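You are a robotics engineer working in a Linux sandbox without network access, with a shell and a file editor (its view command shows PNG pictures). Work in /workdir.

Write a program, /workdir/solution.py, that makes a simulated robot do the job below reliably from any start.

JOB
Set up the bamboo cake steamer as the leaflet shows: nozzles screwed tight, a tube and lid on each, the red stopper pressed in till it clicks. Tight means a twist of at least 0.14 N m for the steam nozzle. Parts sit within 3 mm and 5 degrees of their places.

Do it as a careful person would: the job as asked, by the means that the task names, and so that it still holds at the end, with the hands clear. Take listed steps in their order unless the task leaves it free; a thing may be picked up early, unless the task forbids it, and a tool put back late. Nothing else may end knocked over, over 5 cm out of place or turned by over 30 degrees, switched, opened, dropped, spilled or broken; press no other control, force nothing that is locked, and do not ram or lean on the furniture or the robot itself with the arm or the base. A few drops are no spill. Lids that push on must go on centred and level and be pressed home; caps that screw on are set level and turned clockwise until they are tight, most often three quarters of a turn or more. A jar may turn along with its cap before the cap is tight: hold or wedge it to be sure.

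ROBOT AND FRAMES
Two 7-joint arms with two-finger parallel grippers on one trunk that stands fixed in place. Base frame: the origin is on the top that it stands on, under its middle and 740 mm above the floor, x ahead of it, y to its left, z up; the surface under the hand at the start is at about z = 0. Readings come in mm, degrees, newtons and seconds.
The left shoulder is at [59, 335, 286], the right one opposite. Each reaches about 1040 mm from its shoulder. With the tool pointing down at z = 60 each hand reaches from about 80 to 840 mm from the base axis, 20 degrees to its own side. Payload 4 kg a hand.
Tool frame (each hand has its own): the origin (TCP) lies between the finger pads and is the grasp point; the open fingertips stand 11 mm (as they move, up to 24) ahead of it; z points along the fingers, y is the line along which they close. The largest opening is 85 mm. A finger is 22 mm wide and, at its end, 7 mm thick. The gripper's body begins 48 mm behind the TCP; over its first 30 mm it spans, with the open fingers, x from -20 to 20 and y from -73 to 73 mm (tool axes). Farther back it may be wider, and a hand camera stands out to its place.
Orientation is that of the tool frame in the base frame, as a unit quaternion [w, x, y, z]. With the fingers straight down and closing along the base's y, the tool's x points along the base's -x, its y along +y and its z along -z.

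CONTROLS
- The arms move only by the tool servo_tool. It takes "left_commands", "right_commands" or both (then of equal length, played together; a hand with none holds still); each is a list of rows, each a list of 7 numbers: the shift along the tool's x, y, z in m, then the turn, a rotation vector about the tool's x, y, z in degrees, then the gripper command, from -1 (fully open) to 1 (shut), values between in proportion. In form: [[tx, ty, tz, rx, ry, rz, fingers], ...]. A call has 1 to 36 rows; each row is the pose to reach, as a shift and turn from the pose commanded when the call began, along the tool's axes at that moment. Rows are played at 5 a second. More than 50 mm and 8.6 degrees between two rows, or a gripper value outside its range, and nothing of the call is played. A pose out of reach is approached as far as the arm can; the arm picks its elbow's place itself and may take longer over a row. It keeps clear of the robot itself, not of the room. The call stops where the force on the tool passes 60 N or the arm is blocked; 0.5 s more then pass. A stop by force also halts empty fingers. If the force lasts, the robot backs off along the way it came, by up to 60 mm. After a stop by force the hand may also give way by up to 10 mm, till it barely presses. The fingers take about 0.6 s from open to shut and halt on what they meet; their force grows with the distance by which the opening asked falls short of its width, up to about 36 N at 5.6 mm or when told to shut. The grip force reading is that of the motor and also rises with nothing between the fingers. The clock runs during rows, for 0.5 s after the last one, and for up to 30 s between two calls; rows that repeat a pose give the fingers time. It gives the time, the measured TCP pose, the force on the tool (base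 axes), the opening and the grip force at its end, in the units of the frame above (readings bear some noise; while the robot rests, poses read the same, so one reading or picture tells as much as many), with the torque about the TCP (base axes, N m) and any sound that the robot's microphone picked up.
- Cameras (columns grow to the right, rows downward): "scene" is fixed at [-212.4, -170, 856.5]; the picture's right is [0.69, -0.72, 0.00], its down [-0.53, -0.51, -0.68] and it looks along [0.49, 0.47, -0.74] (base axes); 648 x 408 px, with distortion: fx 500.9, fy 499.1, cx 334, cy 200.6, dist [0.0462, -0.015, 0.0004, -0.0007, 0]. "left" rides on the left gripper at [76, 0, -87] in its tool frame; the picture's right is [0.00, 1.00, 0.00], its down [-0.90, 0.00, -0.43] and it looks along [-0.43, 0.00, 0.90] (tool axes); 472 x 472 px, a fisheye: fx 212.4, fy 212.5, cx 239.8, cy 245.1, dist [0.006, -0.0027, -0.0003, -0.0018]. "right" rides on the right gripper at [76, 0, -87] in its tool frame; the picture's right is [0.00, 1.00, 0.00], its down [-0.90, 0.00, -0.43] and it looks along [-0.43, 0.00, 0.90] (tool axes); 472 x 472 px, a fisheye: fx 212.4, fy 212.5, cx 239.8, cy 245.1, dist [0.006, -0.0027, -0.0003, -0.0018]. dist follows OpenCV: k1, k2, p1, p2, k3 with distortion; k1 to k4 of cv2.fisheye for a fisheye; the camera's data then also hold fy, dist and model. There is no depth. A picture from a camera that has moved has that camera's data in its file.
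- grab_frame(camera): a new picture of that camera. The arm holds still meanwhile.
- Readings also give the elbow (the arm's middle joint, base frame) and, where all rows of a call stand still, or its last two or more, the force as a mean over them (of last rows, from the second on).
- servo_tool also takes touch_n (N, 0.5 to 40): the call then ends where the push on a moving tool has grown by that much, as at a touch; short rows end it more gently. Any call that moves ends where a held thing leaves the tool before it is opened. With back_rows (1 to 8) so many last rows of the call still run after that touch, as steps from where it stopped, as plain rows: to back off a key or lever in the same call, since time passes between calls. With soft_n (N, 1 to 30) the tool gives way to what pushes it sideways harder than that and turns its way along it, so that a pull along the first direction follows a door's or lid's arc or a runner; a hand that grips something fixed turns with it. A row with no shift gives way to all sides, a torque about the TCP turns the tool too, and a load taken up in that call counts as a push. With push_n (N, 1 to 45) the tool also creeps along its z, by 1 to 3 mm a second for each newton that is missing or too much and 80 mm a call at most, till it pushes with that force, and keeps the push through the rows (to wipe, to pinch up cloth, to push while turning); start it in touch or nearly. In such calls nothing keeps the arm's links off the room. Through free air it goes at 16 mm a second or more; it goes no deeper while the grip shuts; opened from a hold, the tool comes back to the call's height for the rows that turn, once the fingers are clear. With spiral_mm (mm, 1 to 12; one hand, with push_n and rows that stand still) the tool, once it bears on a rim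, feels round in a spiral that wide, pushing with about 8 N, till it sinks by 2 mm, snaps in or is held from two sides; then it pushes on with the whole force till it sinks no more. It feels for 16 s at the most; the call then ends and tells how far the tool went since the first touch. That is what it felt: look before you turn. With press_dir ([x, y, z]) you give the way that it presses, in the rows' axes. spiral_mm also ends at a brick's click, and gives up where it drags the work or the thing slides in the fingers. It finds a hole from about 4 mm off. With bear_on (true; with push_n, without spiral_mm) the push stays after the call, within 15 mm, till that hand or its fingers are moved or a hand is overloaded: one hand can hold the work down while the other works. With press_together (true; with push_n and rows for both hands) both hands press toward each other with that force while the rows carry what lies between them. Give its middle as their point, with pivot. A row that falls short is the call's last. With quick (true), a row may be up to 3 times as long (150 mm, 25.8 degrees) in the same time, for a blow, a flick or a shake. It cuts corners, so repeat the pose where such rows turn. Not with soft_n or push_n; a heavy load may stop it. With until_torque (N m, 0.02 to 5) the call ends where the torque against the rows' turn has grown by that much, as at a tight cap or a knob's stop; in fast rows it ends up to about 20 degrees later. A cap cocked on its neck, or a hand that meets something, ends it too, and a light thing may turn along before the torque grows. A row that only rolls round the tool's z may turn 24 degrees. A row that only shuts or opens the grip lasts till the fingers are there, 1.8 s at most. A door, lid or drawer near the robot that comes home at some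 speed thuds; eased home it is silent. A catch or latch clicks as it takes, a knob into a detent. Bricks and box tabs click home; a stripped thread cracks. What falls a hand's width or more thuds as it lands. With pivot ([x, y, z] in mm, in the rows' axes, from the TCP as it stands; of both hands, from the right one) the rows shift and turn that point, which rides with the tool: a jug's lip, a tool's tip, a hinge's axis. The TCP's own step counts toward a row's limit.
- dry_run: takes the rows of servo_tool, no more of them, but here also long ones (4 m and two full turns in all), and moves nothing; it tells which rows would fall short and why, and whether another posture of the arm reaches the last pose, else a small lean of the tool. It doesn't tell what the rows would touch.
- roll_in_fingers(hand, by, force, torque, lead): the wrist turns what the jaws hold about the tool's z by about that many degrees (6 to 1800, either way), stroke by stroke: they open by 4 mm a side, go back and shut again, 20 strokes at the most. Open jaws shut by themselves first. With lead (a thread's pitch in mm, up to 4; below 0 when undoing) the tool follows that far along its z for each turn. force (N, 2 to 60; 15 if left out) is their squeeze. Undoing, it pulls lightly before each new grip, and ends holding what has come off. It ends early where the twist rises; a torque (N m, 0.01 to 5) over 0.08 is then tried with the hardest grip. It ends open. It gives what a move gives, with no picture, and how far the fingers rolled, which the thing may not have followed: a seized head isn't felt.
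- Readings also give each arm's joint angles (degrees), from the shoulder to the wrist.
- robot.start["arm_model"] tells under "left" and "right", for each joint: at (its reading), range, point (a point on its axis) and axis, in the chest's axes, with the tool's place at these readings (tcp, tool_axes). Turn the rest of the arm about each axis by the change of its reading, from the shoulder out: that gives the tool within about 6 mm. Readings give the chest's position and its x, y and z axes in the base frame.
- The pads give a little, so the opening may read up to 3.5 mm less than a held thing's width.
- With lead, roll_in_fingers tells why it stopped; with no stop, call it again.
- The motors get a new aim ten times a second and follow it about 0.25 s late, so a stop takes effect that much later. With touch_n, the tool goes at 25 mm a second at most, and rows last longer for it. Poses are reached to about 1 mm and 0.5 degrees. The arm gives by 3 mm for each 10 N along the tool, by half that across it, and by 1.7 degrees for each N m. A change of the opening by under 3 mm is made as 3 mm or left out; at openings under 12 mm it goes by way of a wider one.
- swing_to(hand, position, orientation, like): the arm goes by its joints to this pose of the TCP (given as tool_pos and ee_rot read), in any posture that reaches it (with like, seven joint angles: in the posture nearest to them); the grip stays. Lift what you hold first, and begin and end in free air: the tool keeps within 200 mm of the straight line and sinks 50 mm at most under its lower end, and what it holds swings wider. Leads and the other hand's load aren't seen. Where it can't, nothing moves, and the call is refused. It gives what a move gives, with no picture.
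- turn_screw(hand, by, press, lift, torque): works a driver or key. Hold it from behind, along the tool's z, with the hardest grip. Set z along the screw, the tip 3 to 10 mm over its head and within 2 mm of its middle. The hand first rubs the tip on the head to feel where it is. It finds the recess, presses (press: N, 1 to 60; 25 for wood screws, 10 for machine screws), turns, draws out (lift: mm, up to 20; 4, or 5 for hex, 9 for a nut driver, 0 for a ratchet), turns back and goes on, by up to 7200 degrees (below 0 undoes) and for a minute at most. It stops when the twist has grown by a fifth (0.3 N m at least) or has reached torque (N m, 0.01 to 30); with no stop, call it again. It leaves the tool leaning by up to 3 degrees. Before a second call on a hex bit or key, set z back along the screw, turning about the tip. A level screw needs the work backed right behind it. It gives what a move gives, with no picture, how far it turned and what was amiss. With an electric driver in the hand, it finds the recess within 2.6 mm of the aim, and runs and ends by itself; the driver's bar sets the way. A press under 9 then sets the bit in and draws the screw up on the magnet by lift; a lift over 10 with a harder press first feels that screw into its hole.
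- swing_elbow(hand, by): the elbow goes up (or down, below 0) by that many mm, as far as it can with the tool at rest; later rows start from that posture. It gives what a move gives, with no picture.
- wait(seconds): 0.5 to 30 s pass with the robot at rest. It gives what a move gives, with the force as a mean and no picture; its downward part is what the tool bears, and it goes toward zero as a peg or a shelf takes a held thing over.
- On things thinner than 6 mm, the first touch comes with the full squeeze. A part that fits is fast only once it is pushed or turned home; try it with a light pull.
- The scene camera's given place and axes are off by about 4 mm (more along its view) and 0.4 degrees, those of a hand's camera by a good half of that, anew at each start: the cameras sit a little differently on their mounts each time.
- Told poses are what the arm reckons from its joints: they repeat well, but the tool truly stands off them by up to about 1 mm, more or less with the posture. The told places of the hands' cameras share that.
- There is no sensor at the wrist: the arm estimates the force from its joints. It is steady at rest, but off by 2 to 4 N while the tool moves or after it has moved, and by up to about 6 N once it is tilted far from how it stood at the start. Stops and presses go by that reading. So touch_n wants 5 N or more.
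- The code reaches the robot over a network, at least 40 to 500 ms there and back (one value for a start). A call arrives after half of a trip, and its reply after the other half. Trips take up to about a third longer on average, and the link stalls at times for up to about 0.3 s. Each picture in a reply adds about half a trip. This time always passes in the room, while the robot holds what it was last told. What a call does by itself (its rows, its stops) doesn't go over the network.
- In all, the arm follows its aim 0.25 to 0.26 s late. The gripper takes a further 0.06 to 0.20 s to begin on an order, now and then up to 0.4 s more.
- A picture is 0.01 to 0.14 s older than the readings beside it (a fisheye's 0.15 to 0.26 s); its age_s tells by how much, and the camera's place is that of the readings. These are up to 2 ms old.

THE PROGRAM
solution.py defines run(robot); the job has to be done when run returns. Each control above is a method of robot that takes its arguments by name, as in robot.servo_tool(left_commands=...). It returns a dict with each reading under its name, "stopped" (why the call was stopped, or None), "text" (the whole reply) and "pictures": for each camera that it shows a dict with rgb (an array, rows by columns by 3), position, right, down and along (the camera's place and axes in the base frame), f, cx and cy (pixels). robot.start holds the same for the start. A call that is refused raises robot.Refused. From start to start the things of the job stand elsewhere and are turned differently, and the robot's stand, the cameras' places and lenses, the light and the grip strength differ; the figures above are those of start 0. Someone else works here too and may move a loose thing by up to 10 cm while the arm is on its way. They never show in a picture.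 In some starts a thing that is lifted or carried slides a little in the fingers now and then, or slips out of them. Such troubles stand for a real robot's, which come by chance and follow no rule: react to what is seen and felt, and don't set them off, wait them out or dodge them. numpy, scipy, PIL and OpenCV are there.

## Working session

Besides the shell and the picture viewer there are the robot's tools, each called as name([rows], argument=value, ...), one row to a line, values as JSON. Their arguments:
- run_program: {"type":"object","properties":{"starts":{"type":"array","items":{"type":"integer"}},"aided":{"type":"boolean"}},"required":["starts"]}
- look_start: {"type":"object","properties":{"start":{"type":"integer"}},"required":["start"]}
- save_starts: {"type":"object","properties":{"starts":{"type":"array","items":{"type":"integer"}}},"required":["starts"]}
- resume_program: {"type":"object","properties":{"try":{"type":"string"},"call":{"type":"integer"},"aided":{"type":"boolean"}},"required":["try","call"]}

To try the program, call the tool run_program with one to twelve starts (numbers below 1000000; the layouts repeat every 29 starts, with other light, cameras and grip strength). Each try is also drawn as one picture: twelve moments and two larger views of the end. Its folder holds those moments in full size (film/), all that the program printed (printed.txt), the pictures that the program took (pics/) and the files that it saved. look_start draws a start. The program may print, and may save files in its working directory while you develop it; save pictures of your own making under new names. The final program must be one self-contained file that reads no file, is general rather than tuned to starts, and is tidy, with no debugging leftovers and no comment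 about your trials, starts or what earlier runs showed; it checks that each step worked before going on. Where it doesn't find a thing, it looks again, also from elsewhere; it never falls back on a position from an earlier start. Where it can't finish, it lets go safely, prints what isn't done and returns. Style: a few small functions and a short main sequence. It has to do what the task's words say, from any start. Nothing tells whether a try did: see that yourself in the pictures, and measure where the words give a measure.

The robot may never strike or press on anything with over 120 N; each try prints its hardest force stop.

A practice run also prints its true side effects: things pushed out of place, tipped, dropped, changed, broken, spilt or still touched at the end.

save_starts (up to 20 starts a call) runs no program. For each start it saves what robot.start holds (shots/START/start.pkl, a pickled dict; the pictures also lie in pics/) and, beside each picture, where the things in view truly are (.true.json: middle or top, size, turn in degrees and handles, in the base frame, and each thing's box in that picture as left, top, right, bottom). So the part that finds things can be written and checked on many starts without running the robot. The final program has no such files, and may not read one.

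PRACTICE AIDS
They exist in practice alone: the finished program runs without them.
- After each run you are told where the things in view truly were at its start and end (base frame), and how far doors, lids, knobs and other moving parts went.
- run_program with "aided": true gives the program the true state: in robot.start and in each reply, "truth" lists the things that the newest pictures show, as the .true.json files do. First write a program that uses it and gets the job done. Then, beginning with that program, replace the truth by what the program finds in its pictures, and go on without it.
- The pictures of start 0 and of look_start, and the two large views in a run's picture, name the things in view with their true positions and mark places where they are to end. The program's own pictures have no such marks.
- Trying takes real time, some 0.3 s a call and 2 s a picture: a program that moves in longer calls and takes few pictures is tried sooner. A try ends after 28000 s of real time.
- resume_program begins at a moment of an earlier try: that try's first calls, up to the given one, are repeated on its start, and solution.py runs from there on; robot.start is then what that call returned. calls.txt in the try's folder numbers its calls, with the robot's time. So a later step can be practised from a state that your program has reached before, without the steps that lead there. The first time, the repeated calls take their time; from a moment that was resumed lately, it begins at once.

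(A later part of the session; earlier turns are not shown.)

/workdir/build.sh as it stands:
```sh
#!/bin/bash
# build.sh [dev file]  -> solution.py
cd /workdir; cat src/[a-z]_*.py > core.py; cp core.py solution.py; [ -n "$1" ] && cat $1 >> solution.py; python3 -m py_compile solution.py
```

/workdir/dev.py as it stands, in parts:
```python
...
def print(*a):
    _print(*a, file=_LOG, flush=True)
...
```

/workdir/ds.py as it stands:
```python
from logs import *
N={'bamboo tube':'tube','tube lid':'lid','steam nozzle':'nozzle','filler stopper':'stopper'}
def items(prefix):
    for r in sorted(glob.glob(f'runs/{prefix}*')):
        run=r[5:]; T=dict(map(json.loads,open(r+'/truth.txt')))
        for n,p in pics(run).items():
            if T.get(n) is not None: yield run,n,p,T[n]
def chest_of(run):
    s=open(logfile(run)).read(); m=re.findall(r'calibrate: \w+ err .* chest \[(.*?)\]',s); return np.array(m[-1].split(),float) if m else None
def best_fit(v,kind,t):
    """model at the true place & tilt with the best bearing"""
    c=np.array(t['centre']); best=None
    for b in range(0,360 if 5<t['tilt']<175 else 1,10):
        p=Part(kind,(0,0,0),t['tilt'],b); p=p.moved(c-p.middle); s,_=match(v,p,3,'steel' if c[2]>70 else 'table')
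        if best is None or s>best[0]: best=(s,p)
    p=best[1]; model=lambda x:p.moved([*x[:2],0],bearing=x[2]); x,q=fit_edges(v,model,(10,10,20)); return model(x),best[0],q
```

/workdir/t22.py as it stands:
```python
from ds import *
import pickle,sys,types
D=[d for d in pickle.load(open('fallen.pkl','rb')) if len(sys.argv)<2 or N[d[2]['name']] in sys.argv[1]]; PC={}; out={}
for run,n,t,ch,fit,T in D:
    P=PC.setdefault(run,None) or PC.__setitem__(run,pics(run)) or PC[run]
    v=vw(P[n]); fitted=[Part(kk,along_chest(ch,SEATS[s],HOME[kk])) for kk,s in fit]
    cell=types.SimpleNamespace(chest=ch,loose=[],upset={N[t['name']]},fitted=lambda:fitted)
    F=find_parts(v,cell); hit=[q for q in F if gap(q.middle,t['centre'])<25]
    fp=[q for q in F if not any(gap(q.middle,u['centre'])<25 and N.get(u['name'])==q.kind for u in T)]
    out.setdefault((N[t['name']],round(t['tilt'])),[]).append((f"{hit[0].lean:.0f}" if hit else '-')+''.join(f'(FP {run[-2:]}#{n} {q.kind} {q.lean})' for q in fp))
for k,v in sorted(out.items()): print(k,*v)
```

```bash
cd /workdir
./build.sh dev.py && cat summ.py brief.py && python3 -c "print(sorted(set(range(29))-{s%29 for s in (0,3,24,29,30,31,34,35,37,38,41,45,50,54,56,62,68)}))"
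```

```text
import sys,glob,re,os
for r in sorted(glob.glob(f'runs/{sys.argv[1]}*')):
    f=r+'/log.txt' if os.path.exists(r+'/log.txt') else r+'/printed.txt'
    L=open(f).read().split('\n'); print(r); last=''; rolled=[]; snap=''
    for i,l in enumerate(L):
        if re.match(r'(fit|look_round|inspect|stand_back|Traceback|\w+Error|SystemExit)',l):
            ctx=''
            if 'new grip' in l:
                j=max(k for k in range(i) if L[k].startswith('== ')); seg=L[j:i]
                sl=[x for x in seg if 'slide:' in x]; ins=[k for k,x in enumerate(seg) if 'insert: False' in x]
                touched=ins and any('touch=7' in x for x in seg[:ins[0]])
                m=sl and re.search(r'slid (\S+) values (\[.*?\]) q (\S+).*model (\[.*?\]) (true \[.*?\] tilt \d+)?',sl[0])
                ctx=('restage' if not sl else f"{'RIM' if touched else 'seen'} {m[2]} q{m[3]} {m[4]} {m[5]}")
                if 'restage' in ctx: ctx+=' '+' '.join(re.findall(r'lean \S+',[x for x in seg if 'choose' in x][0])) if any('choose' in x for x in seg) else ''
            print('   ',l[:100],ctx)
        m=re.search(r'ODD (.*)',l)
        if m and m[1][-8:]!=last[-8:]: print('      ODD',m[1][:120]); last=m[1]
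        m=re.search(r"'fingers rolled': ([\d.]+)",l)
        if m: rolled.append(m[1][:-2]+('*' if 'rose to' in l else ''))
        if 'snap' in l: snap+=' '+re.search(r'(push_|touch)=\d+',l)[0]
    print('    rolled',*rolled,'snap',snap)
import sys,re
run=sys.argv[1]; a=sys.argv[2] if len(sys.argv)>2 else ''; n=int(sys.argv[3]) if len(sys.argv)>3 else 60
L=open(f'runs/{run}/log.txt').read().split('\n')
i=next(k for k,l in enumerate(L) if a in l); out=0
for l in L[i:]:
    if re.match(r'\s+#\d+ [\d.]+ ',l) and not re.search(r'TOUCH|spira|stopped|heard',l): continue
    l=re.sub(r' cpu \S+| J\[.*?\]| Tz\S+','',l); l=re.sub(r' +',' ',l).replace('[ ','[').replace('ODD ','!')
    print(l[:200]); out+=1
    if out>=n: break
[7, 11, 13, 14, 15, 17, 18, 19, 20, 22, 23, 26, 28]
```

run_program(starts=[35,50,54,56,7,11,13,14,15,17,18,19], aided=true)

```text
start 35: the program ran to its end; ended at 824 s after 264 calls; force stops 0; side effects: none; picture: runs/015_start35/film.png
truly, at the start (base frame, mm): steam chest middle [430.0, 75.0, 48.0], turned -95.0 degrees; bamboo tube middle [201.0, 394.0, 40.0], turned -96.0 degrees; tube lid middle [76.0, -240.0, 17.0], turned -48.0 degrees; bamboo tube middle [277.0, 254.0, 40.0], turned 31.0 degrees; tube lid middle [219.0, -159.0, 17.0], turned 76.0 degrees; bamboo tube middle [250.0, -85.0, 40.0], turned -79.0 degrees; tube lid middle [126.0, -79.0, 17.0], turned -156.0 degrees; steam nozzle middle [270.0, 443.0, 14.0], turned 180.0 degrees; steam nozzle middle [445.0, -230.0, 14.0], turned 48.0 degrees; steam nozzle middle [230.0, 102.0, 14.0], turned 70.0 degrees; filler stopper middle [114.0, 212.0, 15.0], turned 13.0 degrees; leaflet middle [673.0, 24.0, 133.0], turned -87.0 degrees
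truly, at the end (base frame, mm): steam chest middle [430.0, 75.0, 48.0], turned -95.0 degrees; bamboo tube middle [441.0, 187.0, 126.0], turned 120.0 degrees; tube lid middle [425.0, 23.0, 175.0], turned -4.0 degrees; bamboo tube middle [433.0, 105.0, 126.0], turned -8.0 degrees; tube lid middle [433.0, 104.0, 175.0], turned 50.0 degrees; bamboo tube middle [425.0, 24.0, 126.0], turned -33.0 degrees; tube lid middle [441.0, 186.0, 175.0], turned -111.0 degrees; steam nozzle middle [441.0, 187.0, 95.0], turned 119.0 degrees; filler stopper middle [418.0, -50.0, 98.0], turned -3.0 degrees; coarse rice flour box middle [730.0, 550.0, 80.0], turned -82.0 degrees; kopitiam cup middle [697.0, -482.0, 33.0], turned -60.0 degrees; grated palm sugar jar middle [710.0, 420.0, 55.0], turned -96.0 degrees

start 50: the program ran to its end; ended at 561 s after 234 calls; force stops 0; side effects: none; picture: runs/015_start50/film.png
truly, at the start (base frame, mm): steam chest middle [369.0, -53.0, 48.0], turned -90.0 degrees; bamboo tube middle [355.0, 310.0, 40.0], turned -137.0 degrees; tube lid middle [359.0, -366.0, 17.0], turned 152.0 degrees; bamboo tube middle [298.0, 244.0, 40.0], turned -178.0 degrees; tube lid middle [246.0, -307.0, 17.0], turned -73.0 degrees; bamboo tube middle [204.0, -191.0, 40.0], turned -86.0 degrees; tube lid middle [174.0, -102.0, 17.0], turned -153.0 degrees; steam nozzle middle [200.0, 79.0, 14.0], turned 49.0 degrees; steam nozzle middle [105.0, 21.0, 14.0], turned -122.0 degrees; steam nozzle middle [108.0, 191.0, 14.0], turned -129.0 degrees; filler stopper middle [418.0, -294.0, 15.0], turned 12.0 degrees; leaflet middle [589.0, 12.0, 133.0], turned -82.0 degrees
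truly, at the end (base frame, mm): steam chest middle [369.0, -53.0, 48.0], turned -90.0 degrees; bamboo tube middle [355.0, 310.0, 40.0], turned -137.0 degrees; tube lid middle [359.0, -366.0, 17.0], turned 152.0 degrees; bamboo tube middle [298.0, 244.0, 40.0], turned -178.0 degrees; tube lid middle [246.0, -307.0, 17.0], turned -73.0 degrees; bamboo tube middle [204.0, -191.0, 40.0], turned -86.0 degrees; tube lid middle [174.0, -102.0, 17.0], turned -153.0 degrees; steam nozzle middle [220.0, 37.0, 14.0], turned -149.0 degrees; steam nozzle middle [369.0, -105.0, 95.0], turned 175.0 degrees; steam nozzle middle [108.0, 191.0, 14.0], turned -129.0 degrees; filler stopper middle [369.0, -179.0, 98.0], turned 21.0 degrees; kopitiam cup middle [697.0, -582.0, 33.0], turned -60.0 degrees; coarse rice flour box middle [730.0, 450.0, 80.0], turned -82.0 degrees

start 54: the program ran to its end; ended at 711 s after 237 calls; force stops 0; side effects: none; picture: runs/015_start54/film.png
truly, at the start (base frame, mm): steam chest middle [293.0, 536.0, 48.0], turned -117.0 degrees; bamboo tube middle [286.0, 35.0, 40.0], turned -177.0 degrees; tube lid middle [538.0, 471.0, 17.0], turned -132.0 degrees; bamboo tube middle [108.0, 78.0, 40.0], turned -47.0 degrees; tube lid middle [404.0, 352.0, 17.0], turned -64.0 degrees; bamboo tube middle [589.0, 422.0, 40.0], turned 95.0 degrees; tube lid middle [87.0, 190.0, 17.0], turned -166.0 degrees; steam nozzle middle [334.0, 141.0, 14.0], turned -159.0 degrees; steam nozzle middle [423.0, 195.0, 14.0], turned -66.0 degrees; steam nozzle middle [213.0, 197.0, 14.0], turned -4.0 degrees; filler stopper middle [459.0, 442.0, 15.0], turned -36.0 degrees
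truly, at the end (base frame, mm): steam chest middle [293.0, 536.0, 48.0], turned -117.0 degrees; bamboo tube middle [270.0, 490.0, 126.0], turned -72.0 degrees; tube lid middle [344.0, 637.0, 175.0], turned -109.0 degrees; bamboo tube middle [306.0, 563.0, 126.0], turned -30.0 degrees; tube lid middle [307.0, 564.0, 175.0], turned -72.0 degrees; bamboo tube middle [344.0, 636.0, 126.0], turned 102.0 degrees; tube lid middle [271.0, 490.0, 175.0], turned -87.0 degrees; steam nozzle middle [306.0, 563.0, 95.0], turned 9.0 degrees; steam nozzle middle [343.0, 636.0, 95.0], turned 166.0 degrees; filler stopper middle [236.0, 424.0, 98.0], turned 9.0 degrees; leaflet middle [-6.0, 603.0, 133.0], turned 44.0 degrees

start 56: the program ran to its end; ended at 703 s after 248 calls; force stops 0; side effects: none; picture: runs/015_start56/film.png
truly, at the start (base frame, mm): steam chest middle [388.0, 12.0, 48.0], turned -90.0 degrees; bamboo tube middle [236.0, 334.0, 40.0], turned -95.0 degrees; tube lid middle [240.0, -203.0, 17.0], turned -43.0 degrees; bamboo tube middle [439.0, 274.0, 40.0], turned 139.0 degrees; tube lid middle [298.0, -394.0, 17.0], turned -175.0 degrees; bamboo tube middle [406.0, -352.0, 40.0], turned -141.0 degrees; tube lid middle [102.0, -14.0, 17.0], turned 55.0 degrees; steam nozzle middle [248.0, 270.0, 14.0], turned 95.0 degrees; steam nozzle middle [160.0, -150.0, 14.0], turned -123.0 degrees; steam nozzle middle [345.0, 254.0, 14.0], turned 16.0 degrees; filler stopper middle [194.0, 29.0, 15.0], turned -32.0 degrees; leaflet middle [641.0, 75.0, 133.0], turned -79.0 degrees
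truly, at the end (base frame, mm): steam chest middle [388.0, 12.0, 48.0], turned -90.0 degrees; bamboo tube middle [388.0, 124.0, 126.0], turned 99.0 degrees; tube lid middle [388.0, 42.0, 175.0], turned -75.0 degrees; bamboo tube middle [388.0, 42.0, 126.0], turned 107.0 degrees; tube lid middle [389.0, -40.0, 175.0], turned -79.0 degrees; bamboo tube middle [388.0, -41.0, 126.0], turned -88.0 degrees; tube lid middle [388.0, 124.0, 175.0], turned 59.0 degrees; steam nozzle middle [388.0, 124.0, 95.0], turned 14.0 degrees; steam nozzle middle [388.0, -40.0, 95.0], turned -89.0 degrees; steam nozzle middle [388.0, 42.0, 95.0], turned 8.0 degrees; filler stopper middle [388.0, -114.0, 98.0], turned -86.0 degrees; kopitiam cup middle [697.0, -532.0, 33.0], turned -60.0 degrees; coarse rice flour box middle [730.0, 500.0, 80.0], turned -82.0 degrees

start 7: the program ran to its end; ended at 710 s after 243 calls; force stops 0; side effects: none; picture: runs/015_start7/film.png
truly, at the start (base frame, mm): steam chest middle [389.0, -17.0, 48.0], turned -100.0 degrees; bamboo tube middle [240.0, 174.0, 40.0], turned -114.0 degrees; tube lid middle [217.0, -67.0, 17.0], turned 86.0 degrees; bamboo tube middle [415.0, 280.0, 40.0], turned -111.0 degrees; tube lid middle [137.0, 107.0, 17.0], turned 12.0 degrees; bamboo tube middle [393.0, -350.0, 40.0], turned -147.0 degrees; tube lid middle [365.0, 453.0, 17.0], turned -12.0 degrees; steam nozzle middle [37.0, 121.0, 14.0], turned 28.0 degrees; steam nozzle middle [293.0, -305.0, 14.0], turned 37.0 degrees; steam nozzle middle [183.0, 254.0, 14.0], turned 119.0 degrees; filler stopper middle [348.0, 274.0, 15.0], turned 177.0 degrees; leaflet middle [654.0, 59.0, 133.0], turned -89.0 degrees
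truly, at the end (base frame, mm): steam chest middle [389.0, -17.0, 48.0], turned -100.0 degrees; bamboo tube middle [394.0, 12.0, 126.0], turned -126.0 degrees; tube lid middle [379.0, -68.0, 175.0], turned 124.0 degrees; bamboo tube middle [408.0, 92.0, 126.0], turned -148.0 degrees; tube lid middle [393.0, 12.0, 175.0], turned 31.0 degrees; bamboo tube middle [380.0, -68.0, 126.0], turned -82.0 degrees; tube lid middle [409.0, 92.0, 175.0], turned -83.0 degrees; steam nozzle middle [394.0, 12.0, 95.0], turned -71.0 degrees; steam nozzle middle [380.0, -69.0, 95.0], turned -3.0 degrees; filler stopper middle [367.0, -141.0, 98.0], turned 137.0 degrees; kopitiam cup middle [697.0, -532.0, 33.0], turned -60.0 degrees; coarse rice flour box middle [730.0, 500.0, 80.0], turned -82.0 degrees

start 11: the program ran to its end; ended at 658 s after 253 calls; force stops 0; side effects: none; picture: runs/015_start11/film.png
truly, at the start (base frame, mm): steam chest middle [400.0, -64.0, 48.0], turned 97.0 degrees; bamboo tube middle [423.0, 228.0, 40.0], turned 175.0 degrees; tube lid middle [214.0, -408.0, 17.0], turned 142.0 degrees; bamboo tube middle [233.0, 240.0, 40.0], turned 100.0 degrees; tube lid middle [371.0, -491.0, 17.0], turned -91.0 degrees; bamboo tube middle [218.0, -214.0, 40.0], turned 46.0 degrees; tube lid middle [355.0, 337.0, 17.0], turned 124.0 degrees; steam nozzle middle [202.0, 25.0, 14.0], turned -120.0 degrees; steam nozzle middle [193.0, -109.0, 14.0], turned -24.0 degrees; steam nozzle middle [130.0, -15.0, 14.0], turned 160.0 degrees; filler stopper middle [188.0, 100.0, 15.0], turned -12.0 degrees; leaflet middle [664.0, -98.0, 133.0], turned -96.0 degrees; grated palm sugar jar middle [710.0, 320.0, 55.0], turned -96.0 degrees
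truly, at the end (base frame, mm): steam chest middle [400.0, -64.0, 48.0], turned 97.0 degrees; bamboo tube middle [403.0, -94.0, 126.0], turned 31.0 degrees; tube lid middle [404.0, -93.0, 175.0], turned 108.0 degrees; bamboo tube middle [393.0, -12.0, 126.0], turned 52.0 degrees; tube lid middle [414.0, -175.0, 175.0], turned -10.0 degrees; bamboo tube middle [414.0, -175.0, 126.0], turned 57.0 degrees; tube lid middle [393.0, -13.0, 175.0], turned 53.0 degrees; steam nozzle middle [414.0, -175.0, 95.0], turned -63.0 degrees; filler stopper middle [384.0, 61.0, 98.0], turned -58.0 degrees; kopitiam cup middle [697.0, -582.0, 33.0], turned -60.0 degrees; coarse rice flour box middle [730.0, 450.0, 80.0], turned -82.0 degrees

start 13: the program ran to its end; ended at 701 s after 245 calls; force stops 0; side effects: none; picture: runs/015_start13/film.png
truly, at the start (base frame, mm): steam chest middle [335.0, -62.0, 48.0], turned 84.0 degrees; bamboo tube middle [257.0, 314.0, 40.0], turned 60.0 degrees; tube lid middle [257.0, -322.0, 17.0], turned 162.0 degrees; bamboo tube middle [497.0, 205.0, 40.0], turned -117.0 degrees; tube lid middle [117.0, 22.0, 17.0], turned -111.0 degrees; bamboo tube middle [190.0, -318.0, 40.0], turned 177.0 degrees; tube lid middle [258.0, 240.0, 17.0], turned 169.0 degrees; steam nozzle middle [357.0, 243.0, 14.0], turned -128.0 degrees; steam nozzle middle [137.0, -64.0, 14.0], turned -167.0 degrees; steam nozzle middle [67.0, 168.0, 14.0], turned -18.0 degrees; filler stopper middle [136.0, 138.0, 15.0], turned -157.0 degrees; leaflet middle [584.0, -104.0, 133.0], turned -86.0 degrees; grated palm sugar jar middle [710.0, 320.0, 55.0], turned -96.0 degrees
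truly, at the end (base frame, mm): steam chest middle [335.0, -62.0, 48.0], turned 84.0 degrees; bamboo tube middle [340.0, -10.0, 126.0], turned 1.0 degrees; tube lid middle [323.0, -175.0, 175.0], turned 177.0 degrees; bamboo tube middle [332.0, -91.0, 126.0], turned 107.0 degrees; tube lid middle [332.0, -92.0, 175.0], turned 180.0 degrees; bamboo tube middle [323.0, -174.0, 126.0], turned -151.0 degrees; tube lid middle [340.0, -10.0, 175.0], turned 134.0 degrees; steam nozzle middle [323.0, -173.0, 95.0], turned 130.0 degrees; filler stopper middle [348.0, 63.0, 98.0], turned 158.0 degrees; kopitiam cup middle [697.0, -582.0, 33.0], turned -60.0 degrees; coarse rice flour box middle [730.0, 450.0, 80.0], turned -82.0 degrees

start 14: the program ran to its end; ended at 657 s after 239 calls; force stops 0; side effects: none; picture: runs/015_start14/film.png
truly, at the start (base frame, mm): steam chest middle [457.0, 116.0, 48.0], turned -90.0 degrees; bamboo tube middle [297.0, 252.0, 40.0], turned -26.0 degrees; tube lid middle [177.0, -87.0, 17.0], turned 1.0 degrees; bamboo tube middle [356.0, 408.0, 40.0], turned 144.0 degrees; tube lid middle [145.0, -150.0, 17.0], turned 87.0 degrees; bamboo tube middle [513.0, -143.0, 40.0], turned -110.0 degrees; tube lid middle [123.0, 143.0, 17.0], turned -175.0 degrees; steam nozzle middle [244.0, 484.0, 14.0], turned -38.0 degrees; steam nozzle middle [280.0, 125.0, 14.0], turned -112.0 degrees; steam nozzle middle [194.0, 263.0, 14.0], turned -124.0 degrees; filler stopper middle [315.0, -130.0, 15.0], turned -40.0 degrees; leaflet middle [678.0, 228.0, 133.0], turned -93.0 degrees
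truly, at the end (base frame, mm): steam chest middle [457.0, 116.0, 48.0], turned -90.0 degrees; bamboo tube middle [457.0, 147.0, 126.0], turned -51.0 degrees; tube lid middle [457.0, 147.0, 175.0], turned 42.0 degrees; bamboo tube middle [457.0, 229.0, 126.0], turned 102.0 degrees; tube lid middle [456.0, 65.0, 175.0], turned 154.0 degrees; bamboo tube middle [456.0, 65.0, 126.0], turned -96.0 degrees; tube lid middle [457.0, 228.0, 175.0], turned -100.0 degrees; steam nozzle middle [457.0, 228.0, 95.0], turned -115.0 degrees; steam nozzle middle [457.0, 64.0, 95.0], turned -113.0 degrees; steam nozzle middle [457.0, 146.0, 95.0], turned -171.0 degrees; filler stopper middle [456.0, -10.0, 98.0], turned -55.0 degrees; grated palm sugar jar middle [710.0, 520.0, 55.0], turned -96.0 degrees; coarse rice flour box middle [730.0, 650.0, 80.0], turned -82.0 degrees

start 15: the program ran to its end; ended at 696 s after 248 calls; force stops 0; side effects: none; picture: runs/015_start15/film.png
truly, at the start (base frame, mm): steam chest middle [390.0, -65.0, 48.0], turned -96.0 degrees; bamboo tube middle [321.0, 301.0, 40.0], turned -161.0 degrees; tube lid middle [299.0, -325.0, 17.0], turned 89.0 degrees; bamboo tube middle [180.0, 65.0, 40.0], turned -179.0 degrees; tube lid middle [225.0, -186.0, 17.0], turned 62.0 degrees; bamboo tube middle [133.0, -73.0, 40.0], turned 172.0 degrees; tube lid middle [361.0, 224.0, 17.0], turned 169.0 degrees; steam nozzle middle [109.0, 186.0, 14.0], turned 118.0 degrees; steam nozzle middle [214.0, -371.0, 14.0], turned -32.0 degrees; steam nozzle middle [214.0, -24.0, 14.0], turned -118.0 degrees; filler stopper middle [455.0, -335.0, 15.0], turned -4.0 degrees; leaflet middle [662.0, -100.0, 133.0], turned -98.0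 degrees; grated palm sugar jar middle [710.0, 320.0, 55.0], turned -96.0 degrees
truly, at the end (base frame, mm): steam chest middle [390.0, -65.0, 48.0], turned -96.0 degrees; bamboo tube middle [402.0, 47.0, 126.0], turned 165.0 degrees; tube lid middle [384.0, -116.0, 175.0], turned 146.0 degrees; bamboo tube middle [394.0, -34.0, 126.0], turned 98.0 degrees; tube lid middle [394.0, -34.0, 175.0], turned 100.0 degrees; bamboo tube middle [384.0, -116.0, 126.0], turned 132.0 degrees; tube lid middle [402.0, 48.0, 175.0], turned 140.0 degrees; steam nozzle middle [402.0, 47.0, 95.0], turned 87.0 degrees; steam nozzle middle [385.0, -116.0, 95.0], turned 0.0 degrees; filler stopper middle [377.0, -190.0, 98.0], turned 26.0 degrees; kopitiam cup middle [697.0, -582.0, 33.0], turned -60.0 degrees; coarse rice flour box middle [730.0, 450.0, 80.0], turned -82.0 degrees

start 17: the program ran to its end; ended at 722 s after 245 calls; force stops 0; side effects: none; picture: runs/015_start17/film.png
truly, at the start (base frame, mm): steam chest middle [399.0, 63.0, 48.0], turned -91.0 degrees; bamboo tube middle [437.0, 464.0, 40.0], turned 38.0 degrees; tube lid middle [83.0, -102.0, 17.0], turned 135.0 degrees; bamboo tube middle [126.0, 70.0, 40.0], turned 156.0 degrees; tube lid middle [257.0, -304.0, 17.0], turned 86.0 degrees; bamboo tube middle [322.0, -196.0, 40.0], turned 179.0 degrees; tube lid middle [223.0, 32.0, 17.0], turned -107.0 degrees; steam nozzle middle [236.0, 264.0, 14.0], turned 2.0 degrees; steam nozzle middle [411.0, -229.0, 14.0], turned -30.0 degrees; steam nozzle middle [223.0, 341.0, 14.0], turned 150.0 degrees; filler stopper middle [213.0, -173.0, 15.0], turned 91.0 degrees; leaflet middle [677.0, -46.0, 133.0], turned -88.0 degrees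; kopitiam cup middle [697.0, -482.0, 33.0], turned -60.0 degrees
truly, at the end (base frame, mm): steam chest middle [399.0, 63.0, 48.0], turned -91.0 degrees; bamboo tube middle [401.0, 175.0, 126.0], turned -78.0 degrees; tube lid middle [399.0, 93.0, 175.0], turned -174.0 degrees; bamboo tube middle [399.0, 93.0, 126.0], turned 41.0 degrees; tube lid middle [398.0, 11.0, 175.0], turned 128.0 degrees; bamboo tube middle [397.0, 11.0, 126.0], turned -157.0 degrees; tube lid middle [402.0, 175.0, 175.0], turned -78.0 degrees; steam nozzle middle [399.0, 93.0, 95.0], turned -121.0 degrees; steam nozzle middle [401.0, 175.0, 95.0], turned 103.0 degrees; filler stopper middle [396.0, -63.0, 98.0], turned 123.0 degrees; coarse rice flour box middle [730.0, 550.0, 80.0], turned -82.0 degrees; kopitiam cup middle [697.0, -482.0, 33.0], turned -60.0 degrees; grated palm sugar jar middle [710.0, 420.0, 55.0], turned -96.0 degrees

start 18: the program ran to its end; ended at 684 s after 246 calls; force stops 0; side effects: none; picture: runs/015_start18/film.png
truly, at the start (base frame, mm): steam chest middle [386.0, 14.0, 48.0], turned 86.0 degrees; bamboo tube middle [237.0, 307.0, 40.0], turned -146.0 degrees; tube lid middle [358.0, -231.0, 17.0], turned 116.0 degrees; bamboo tube middle [459.0, 306.0, 40.0], turned 97.0 degrees; tube lid middle [328.0, -351.0, 17.0], turned 61.0 degrees; bamboo tube middle [254.0, -250.0, 40.0], turned 67.0 degrees; tube lid middle [134.0, 158.0, 17.0], turned -38.0 degrees; steam nozzle middle [364.0, 479.0, 14.0], turned 10.0 degrees; steam nozzle middle [207.0, -77.0, 14.0], turned 112.0 degrees; steam nozzle middle [229.0, 87.0, 14.0], turned 144.0 degrees; filler stopper middle [140.0, -129.0, 15.0], turned -156.0 degrees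; leaflet middle [605.0, -102.0, 133.0], turned -85.0 degrees; kopitiam cup middle [697.0, -532.0, 33.0], turned -60.0 degrees
truly, at the end (base frame, mm): steam chest middle [386.0, 14.0, 48.0], turned 86.0 degrees; bamboo tube middle [384.0, -16.0, 126.0], turned 168.0 degrees; tube lid middle [385.0, -16.0, 175.0], turned 139.0 degrees; bamboo tube middle [389.0, 66.0, 126.0], turned 74.0 degrees; tube lid middle [379.0, -97.0, 175.0], turned 118.0 degrees; bamboo tube middle [379.0, -97.0, 126.0], turned 103.0 degrees; tube lid middle [390.0, 66.0, 175.0], turned -121.0 degrees; steam nozzle middle [379.0, -97.0, 95.0], turned 100.0 degrees; filler stopper middle [394.0, 140.0, 98.0], turned -174.0 degrees; kopitiam cup middle [697.0, -532.0, 33.0], turned -60.0 degrees; coarse rice flour box middle [730.0, 500.0, 80.0], turned -82.0 degrees

start 19: the program ran to its end; ended at 767 s after 270 calls; force stops 0; side effects: none; picture: runs/015_start19/film.png
truly, at the start (base frame, mm): steam chest middle [407.0, 161.0, 48.0], turned -88.0 degrees; bamboo tube middle [293.0, 591.0, 40.0], turned 69.0 degrees; tube lid middle [349.0, -83.0, 17.0], turned 177.0 degrees; bamboo tube middle [262.0, 307.0, 40.0], turned -156.0 degrees; tube lid middle [440.0, -127.0, 17.0], turned 90.0 degrees; bamboo tube middle [348.0, -259.0, 40.0], turned -42.0 degrees; tube lid middle [201.0, 64.0, 17.0], turned 88.0 degrees; steam nozzle middle [231.0, 468.0, 14.0], turned -87.0 degrees; steam nozzle middle [119.0, -66.0, 14.0], turned 85.0 degrees; steam nozzle middle [275.0, 230.0, 14.0], turned -133.0 degrees; filler stopper middle [189.0, 208.0, 15.0], turned -25.0 degrees; leaflet middle [644.0, 199.0, 133.0], turned -81.0 degrees; grated palm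 sugar jar middle [710.0, 520.0, 55.0], turned -96.0 degrees
truly, at the end (base frame, mm): steam chest middle [407.0, 161.0, 48.0], turned -88.0 degrees; bamboo tube middle [403.0, 273.0, 126.0], turned -14.0 degrees; tube lid middle [407.0, 190.0, 175.0], turned -120.0 degrees; bamboo tube middle [406.0, 191.0, 126.0], turned 157.0 degrees; tube lid middle [410.0, 108.0, 175.0], turned 126.0 degrees; bamboo tube middle [409.0, 109.0, 126.0], turned -3.0 degrees; tube lid middle [403.0, 274.0, 175.0], turned 148.0 degrees; steam nozzle middle [403.0, 273.0, 95.0], turned -166.0 degrees; steam nozzle middle [408.0, 109.0, 95.0], turned 103.0 degrees; steam nozzle middle [406.0, 191.0, 95.0], turned -135.0 degrees; filler stopper middle [411.0, 35.0, 98.0], turned -61.0 degrees; grated palm sugar jar middle [710.0, 520.0, 55.0], turned -96.0 degrees; coarse rice flour box middle [730.0, 650.0, 80.0], turned -82.0 degrees
```

```bash
cd /workdir && python3 ev.py 015 && cat runs/015_start50/printed.txt | head; python3 summ.py 015 | cut -c1-200
```

```text
015_start11
015_start13
015_start14
015_start15
015_start17
   stopper 0 c214,-174l SPIRAL IN
015_start18
   tube 1 c460,305l SPIRAL IN
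015_start19
   lid 2 c348,-82l |LOST c284,-27l IN
015_start35
   nozzle 3 c276,442l |LOST c260,357l SPIRAL IN
015_start50
   nozzle 2 c200,78l |LOST #99T(248,92,17,109) c248,91/L109lh110 put240,90L109 o42.8 | #114T(241,90,17,109) c241,90/L109rh80 put241,90L109 o42.8 | #132T(241,89,17,109) c241,89/L109rh80 put242,89L109 o42.8 | #145T(240,90,17,109) c241,90/L109rh80 put240,90L109 o42.8 | #158T(241,90,17,109) c241,90/L109rh90 put241,90L109 o42.8 | c241,89/L109rh80 put241,90L109 o42.8 | c242,89/L109rh90 put241,90L109 o42.8 | c241,90/L109rh90 put241,90L...7,14,180) put240,-60L109 |LOST
015_start54
   stopper 0 c459,443l SPIRAL IN
   nozzle 3 c213,197l SPIRAL IN
015_start56
   nozzle 3 c248,272r SPIRAL IN
015_start7
   nozzle 1 c299,-304l SPIRAL IN
runs/015_start11
    fit lid 2 - it needs a new grip restage lean 0.0 lean -20
    rolled 720 339* 720 358* 720 361* snap  push_=20
runs/015_start13
    rolled 720 342* 720 359* 720 354* snap  push_=33
runs/015_start14
    rolled 720 353* 720 350* 720 349* snap  push_=20
runs/015_start15
    rolled 720 358* 720 364* 720 354* snap  push_=20
runs/015_start17
    rolled 720 364* 720 345* 720 350* snap  push_=20
runs/015_start18
    rolled 720 345* 720 339* 720 364* snap  push_=33
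runs/015_start19
    fit lid 2 - the lid is not in the fingers 
    fit lid 3 - it needs a new grip seen [ 3.2 -1.2] q0.58 [356.5 273.7 207. ] true [359.0, 274.0, 207.0] tilt 1
    rolled 720 348* 720 356* 720 360* snap  push_=20
runs/015_start35
    fit nozzle 3 - the nozzle is not in the fingers 
    fit lid 1 - it needs a new grip restage lean 0.0 lean -40
    rolled 720 351* 720 360* 720 365* snap  push_=20
runs/015_start50
    fit nozzle 2 - the nozzle is not in the fingers 
      ODD steam nozzle [248.0, 92.0, 17.0] tilt 109
    fit nozzle 2 - it needs a new grip restage lean 109.0 lean 110
    fit nozzle 2 - it needs a new grip restage lean 109.0 lean 80
    fit nozzle 2 - it needs a new grip restage lean 109.0 lean 80
    fit nozzle 2 - it needs a new grip restage lean 109.0 lean 80
    fit nozzle 2 - it needs a new grip restage lean 109.0 lean 90
    fit nozzle 2 - it needs a new grip restage lean 109.0 lean 80
    fit nozzle 2 - it needs a new grip restage lean 109.0 lean 90
    fit nozzle 2 - the nozzle is not in the fingers 
      ODD steam nozzle [224.0, 84.0, 17.0] tilt 113
    fit nozzle 2 - it needs a new grip restage lean 109.0 lean 90
    fit nozzle 2 - the arm met something on its way 
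      ODD steam nozzle [220.0, 37.0, 14.0] tilt 180
    fit nozzle 2 - the nozzle is not in the fingers 
    rolled 720 363* snap  push_=33
runs/015_start54
    fit lid 1 - it needs a new grip restage lean 0.0 lean -20
    rolled 720 359* 720 361* 720 322* snap  push_=20
runs/015_start56
    rolled 720 348* 720 339* 720 334* snap  push_=33
runs/015_start7
    rolled 720 363* 720 345* 720 350* snap  push_=33
```

```bash
cd /workdir && grep -E "choose|resting_place|^fit|sight nozzle|ODD" runs/015_start50/log.txt | sed 's/ cpu.*//; s/  */ /g' | awk '!s[$0]++' | sed -n '8,75p' | cut -c1-170; for s in 17 18 35 54 56 7; do echo $s; grep -B3 -A1 spira runs/015_start$s/log.txt | sed 's/ J\[[^]]*\]//; s/  */ /g' | cut -c1-230; done
```

```text
 choose: nozzle [248. 91.2 16.6] lean 109.0 b 313 left held lean 110 pose [241.6 97.9 34.2 313.4 -1. ]
 #102 pic left ODD steam nozzle [248.0, 92.0, 17.0] tilt 109
 sight nozzle at [248.4 90.9 16.6] score 0.97 q 0.76 -> [-0. -0. 0.] (109.0, 314) true [248.0, 92.0, 17.0] tilt 109 z [-16.0, 49.0]
 resting_place: [240. 90. 16.6] lean 109.0 179.81120255633755 pose [249.5 90. 46.6 180. -1. ]
fit nozzle 2 - it needs a new grip
 #114 pic left ODD steam nozzle [241.0, 90.0, 17.0] tilt 109
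 choose: nozzle [241. 89.6 16.6] lean 109.0 b 180 right held lean 80 pose [242.9 89.6 32.4 180.2 29. ]
 #122 pic right ODD steam nozzle [241.0, 90.0, 17.0] tilt 109
 sight nozzle at [241. 89.6 16.6] score 0.95 q 0.92 -> [ 0. -0. 0.] (109.0, 181) true [241.0, 90.0, 17.0] tilt 109 z [-16.0, 49.0]
 resting_place: [241. 89.6 16.6] lean 109.0 180.92693500545224 pose [ 243.2 89.6 32.3 -179.2 29.1]
 #132 pic right ODD steam nozzle [241.0, 89.0, 17.0] tilt 109
 choose: nozzle [241.4 89.3 16.6] lean 109.0 b 180 right held lean 80 pose [243.4 89.3 32.4 180.2 29. ]
 #135 pic right ODD steam nozzle [241.0, 89.0, 17.0] tilt 109
 sight nozzle at [241.5 89.4 16.6] score 0.95 q 0.92 -> [-0. 0. 0.] (109.0, 180) true [241.0, 89.0, 17.0] tilt 109 z [-16.0, 49.0]
 resting_place: [241.5 89.4 16.6] lean 109.0 180.04803346586624 pose [ 243.4 90. 32.3 -179.8 29. ]
 #145 pic right ODD steam nozzle [240.0, 90.0, 17.0] tilt 109
 choose: nozzle [240.8 90.3 16.6] lean 109.0 b 180 right held lean 80 pose [242.7 90.3 32.4 180.4 29. ]
 #148 pic right ODD steam nozzle [240.0, 90.0, 17.0] tilt 109
 sight nozzle at [240.4 90.1 16.6] score 0.95 q 0.91 -> [ 0. -0. 0.] (109.0, 180) true [240.0, 90.0, 17.0] tilt 109 z [-16.0, 49.0]
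 resting_place: [240.4 90.1 16.6] lean 109.0 180.40864505098895 pose [ 241.9 90.8 32.3 -179.4 29.2]
 #158 pic right ODD steam nozzle [241.0, 90.0, 17.0] tilt 109
 choose: nozzle [241.1 89.9 16.6] lean 109.0 b 182 right held lean 90 pose [245.4 90. 33.4 181.7 19. ]
 #161 pic right ODD steam nozzle [241.0, 90.0, 17.0] tilt 109
 sight nozzle at [240.9 90. 16.6] score 0.95 q 0.70 -> [-0. 0. 0.] (109.0, 181) true [241.0, 90.0, 17.0] tilt 109 z [-16.0, 49.0]
 resting_place: [240.8 90. 16.6] lean 109.0 181.2586529911133 pose [ 245.1 89.3 33.4 -179.2 18.9]
 #171 pic right ODD steam nozzle [241.0, 90.0, 17.0] tilt 109
 choose: nozzle [240.8 89.1 16.6] lean 109.0 b 181 right held lean 80 pose [242.8 89.1 32.4 180.5 29. ]
 #174 pic right ODD steam nozzle [241.0, 90.0, 17.0] tilt 109
 sight nozzle at [240.8 89.6 16.6] score 0.95 q 0.90 -> [-0. -0. 0.] (109.0, 180) true [241.0, 90.0, 17.0] tilt 109 z [-16.0, 49.0]
 resting_place: [240.8 89.6 16.6] lean 109.0 180.3268318928364 pose [ 243.9 90. 32.4 -179.5 28.9]
 #184 pic right ODD steam nozzle [241.0, 90.0, 17.0] tilt 109
 choose: nozzle [241.6 89.4 16.6] lean 109.0 b 181 right held lean 90 pose [245.9 89.4 33.4 181.2 19. ]
 #187 pic right ODD steam nozzle [241.0, 90.0, 17.0] tilt 109
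 sight nozzle at [241.2 89.7 16.6] score 0.95 q 0.69 -> [ 0. -0. 0.] (109.0, 181) true [241.0, 90.0, 17.0] tilt 109 z [-16.0, 49.0]
 resting_place: [241.2 89.6 16.6] lean 109.0 180.61945157351425 pose [ 245.4 90.5 33.7 -179.3 18.8]
 #197 pic right ODD steam nozzle [241.0, 90.0, 17.0] tilt 109
 choose: nozzle [240.9 90.2 16.6] lean 109.0 b 182 right held lean 90 pose [245.2 90.3 33.4 182.1 19. ]
 #200 pic right ODD steam nozzle [241.0, 90.0, 17.0] tilt 109
 sight nozzle at [240.9 90.1 16.6] score 0.95 q 0.70 -> [-0. -0. 0.] (109.0, 182) true [241.0, 90.0, 17.0] tilt 109 z [-16.0, 49.0]
 resting_place: [240.9 90.1 16.6] lean 109.0 182.04454358786475 pose [ 245.6 90.4 34. -177.9 18.9]
 #207 pic right ODD steam nozzle [224.0, 84.0, 17.0] tilt 113
 choose: nozzle [224.3 83.9 16.6] lean 109.0 b 17 right held lean 90 pose [220.6 81.7 33.4 31.8 19. ]
 #211 pic right ODD steam nozzle [224.0, 84.0, 17.0] tilt 113
 sight nozzle at [224.1 83.8 16.6] score 0.92 q 0.65 -> [ 0. -0. 0.] (109.0, 17) true [224.0, 84.0, 17.0] tilt 113 z [-16.0, 49.0]
 resting_place: [224.1 83.8 16.6] lean 109.0 16.647459164615135 pose [220.9 81.7 34.1 31.8 19. ]
 #221 pic right ODD steam nozzle [226.0, 84.0, 17.0] tilt 113
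 choose: nozzle [228. 84.1 16.6] lean 109.0 b 21 right held lean 100 pose [221.7 81.7 34. 20.8 9. ]
 #224 pic right ODD steam nozzle [226.0, 84.0, 17.0] tilt 113
 sight nozzle at [227.5 83.5 16.6] score 0.94 q 0.65 -> [-0. 0. 0.] (109.0, 21) true [226.0, 84.0, 17.0] tilt 113 z [-16.0, 49.0]
 resting_place: [240. 60. 16.6] lean 109.0 180.0339224547168 pose [247.1 60. 45.9 180. 9. ]
fit nozzle 2 - the arm met something on its way
 #230 pic right ODD steam nozzle [220.0, 37.0, 14.0] tilt 180
 resting_place: [240. -60. 16.6] lean 109.0 180.0339224547168 pose [247.1 -60. 45.9 180. 9. ]
17
 #48 116.7 l servo_t left_=3 [397.2 -65.1 135.2 -45. 0.3] F[0.7 1. 1.1] Tz-0.02 o31.6 
 #49 117.6 l servo_t left_=1 [397.4 -63.3 134.5 -44.9 -0.2] F[ 1.8 -0.4 -0.1] Tz-0.07 o31.6 
 #50 119.0 l servo_t left_=1 touch=7 [397.2 -63.4 127.7 -45. -0.2] F[ 0.5 -1.2 1.2] Tz-0.03 o31.6 TOUCH 
 #51 125.7 l servo_t left_=2 push_=8 spira=4 press=[-0.003378412146291244, -0.002928623546932942, 0.9999900046977924] [395.6 -62.1 120.4 -45.1 -1.6] F[ 0.9 -1.1 1.1] Tz0.04 o31.6 stopped in row 2 (left hand): it sank and bears aga
 insert: True cpu 0.1
18
 #174 550.7 l servo_t left_=3 [ 389.9 63.9 187.6 -105.1 -0. ] F[-0.3 2.8 -0.4] Tz-0.07 o41.6 
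 #175 551.5 l servo_t left_=1 [ 390.3 65.2 187.8 -105. 0. ] F[-0.3 1.8 -1.5] Tz-0.11 o41.6 
 #176 553.2 l servo_t left_=1 touch=7 [ 389.7 64.5 168.6 -105.1 -0. ] F[-0.5 1.9 -0.9] Tz0.01 o41.6 TOUCH 
 #177 571.2 l servo_t left_=2 push_=8 spira=4 press=[0.0, -0.0, 0.9999999999999998] [ 387.1 62.7 158.8 -104.4 0.1] F[5.9 4.6 6.7] Tz-0.06 o41.6 {'the left tool went since the first touch': [-2.4, -1.6, 0.1]}
 insert: True cpu 0.2
35
 #126 456.1 l servo_t left_=3 [442.6 184.3 132.3 -60.4 10.2] F[1.4 0.6 0.6] Tz0.10 o28.3 
 #127 457.2 l servo_t left_=1 [442.7 184.3 131.2 -59.8 9.9] F[2.1 1.1 0.4] Tz0.16 o28.3 
 #128 458.8 l servo_t left_=1 touch=7 [442.2 184.9 124.6 -59.9 9.9] F[ 1.9 0. -0.4] Tz-0.07 o28.3 TOUCH 
 #129 476.7 l servo_t left_=2 push_=8 spira=4 press=[0.1723208960302306, -0.00033224852189438214, 0.9850408105262735] [441.9 185.8 117. -60.7 9.9] F[ 0.5 -0.6 7.4] Tz0.13 o28.3 {'the left tool went since the first touch': [-0.1, 0
 insert: True cpu 0.2
54
 #25 66.9 l servo_t left_=3 [ 236.2 425.8 136.4 -254.8 10.2] F[2.5 1.1 1.3] Tz-0.14 o31.6 
 #26 68.0 l servo_t left_=1 [ 238.1 425.2 135.6 -254.9 10.1] F[0.6 0.9 0.3] Tz0.01 o31.6 
 #27 69.3 l servo_t left_=1 touch=7 [ 237.5 425.5 131.4 -254.9 10.1] F[1.9 0. 1.1] Tz-0.06 o31.6 TOUCH 
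 #28 73.4 l servo_t left_=2 push_=8 spira=4 press=[0.1748665335499977, -0.0009933781452810542, 0.9845916456298356] [ 236.2 426.3 121.8 -254.9 10.1] F[2.1 1.3 2.6] Tz-0.04 o31.6 stopped in row 2 (left hand): it sank and bears again
 insert: True cpu 0.1
--
 #103 389.0 l servo_t left_=3 [ 342.5 637.9 132.1 -239.9 10.1] F[ 0.9 1.7 -1. ] Tz-0.01 o28.8 
 #104 390.1 l servo_t left_=1 [ 343.7 638.1 131.7 -239.9 10. ] F[ 0.4 1.4 -1.2] Tz-0.01 o28.8 
 #105 391.6 l servo_t left_=1 touch=7 [ 342.7 638.3 123.9 -239.8 10.2] F[-1.1 -1.1 1.1] Tz-0.14 o28.8 TOUCH 
 #106 394.5 l servo_t left_=2 push_=8 spira=4 press=[0.17644198930399974, -0.0050418856652388044, 0.984298127499685] [ 342.5 638. 118.6 -239.9 10.2] F[0.9 2. 1.6] Tz-0.09 o28.8 stopped in row 2 (left hand): it sank and bears again
 insert: True cpu 0.2
56
 #121 403.5 r servo_t right=3 [387. 123. 131.8 29.8 -10.1] F[ 0.4 -1. -0.7] Tz0.08 o29.2 
 #122 404.4 r servo_t right=1 [387.3 122.5 131.1 30. -9.8] F[ 1.1 -0.8 0. ] Tz0.13 o29.2 
 #123 405.8 r servo_t right=1 touch=7 [387.6 122.5 125.4 29.9 -10. ] F[ 0.4 -0.1 -0.5] Tz0.06 o29.2 TOUCH 
 #124 411.7 r servo_t right=2 push_=8 spira=4 press=[-0.1743150424939366, -0.003240487311754074, 0.9846846018915496] [384.9 122.1 117.7 29.5 -11.5] F[-0.2 -0.3 0.6] Tz0.08 o29.2 stopped in row 2 (right hand): it sank and bears aga
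 insert: True cpu 0.2
7
 #68 147.2 l servo_t left_=3 [379.3 -68.6 130.4 -59.7 -0.2] F[ 0.1 2.4 -1. ] Tz0.04 o29.2 
 #69 148.1 l servo_t left_=1 [378.3 -69. 130.2 -60.3 -0.2] F[ 1. 2.9 -1.6] Tz0.04 o29.2 
 #70 149.5 l servo_t left_=1 touch=7 [379. -69.4 124.7 -60.3 -0.1] F[ 1. 3.6 -1.7] Tz-0.06 o29.2 TOUCH 
 #71 156.8 l servo_t left_=2 push_=8 spira=4 press=[-0.0010037691330993875, -0.0017296021914959563, 0.9999980004598944] [379.2 -67.4 116.5 -59.9 -1.1] F[1.4 1.9 0.8] Tz0.01 o29.2 stopped in row 2 (left hand): it sank and bears aga
 insert: True cpu 0.1
```

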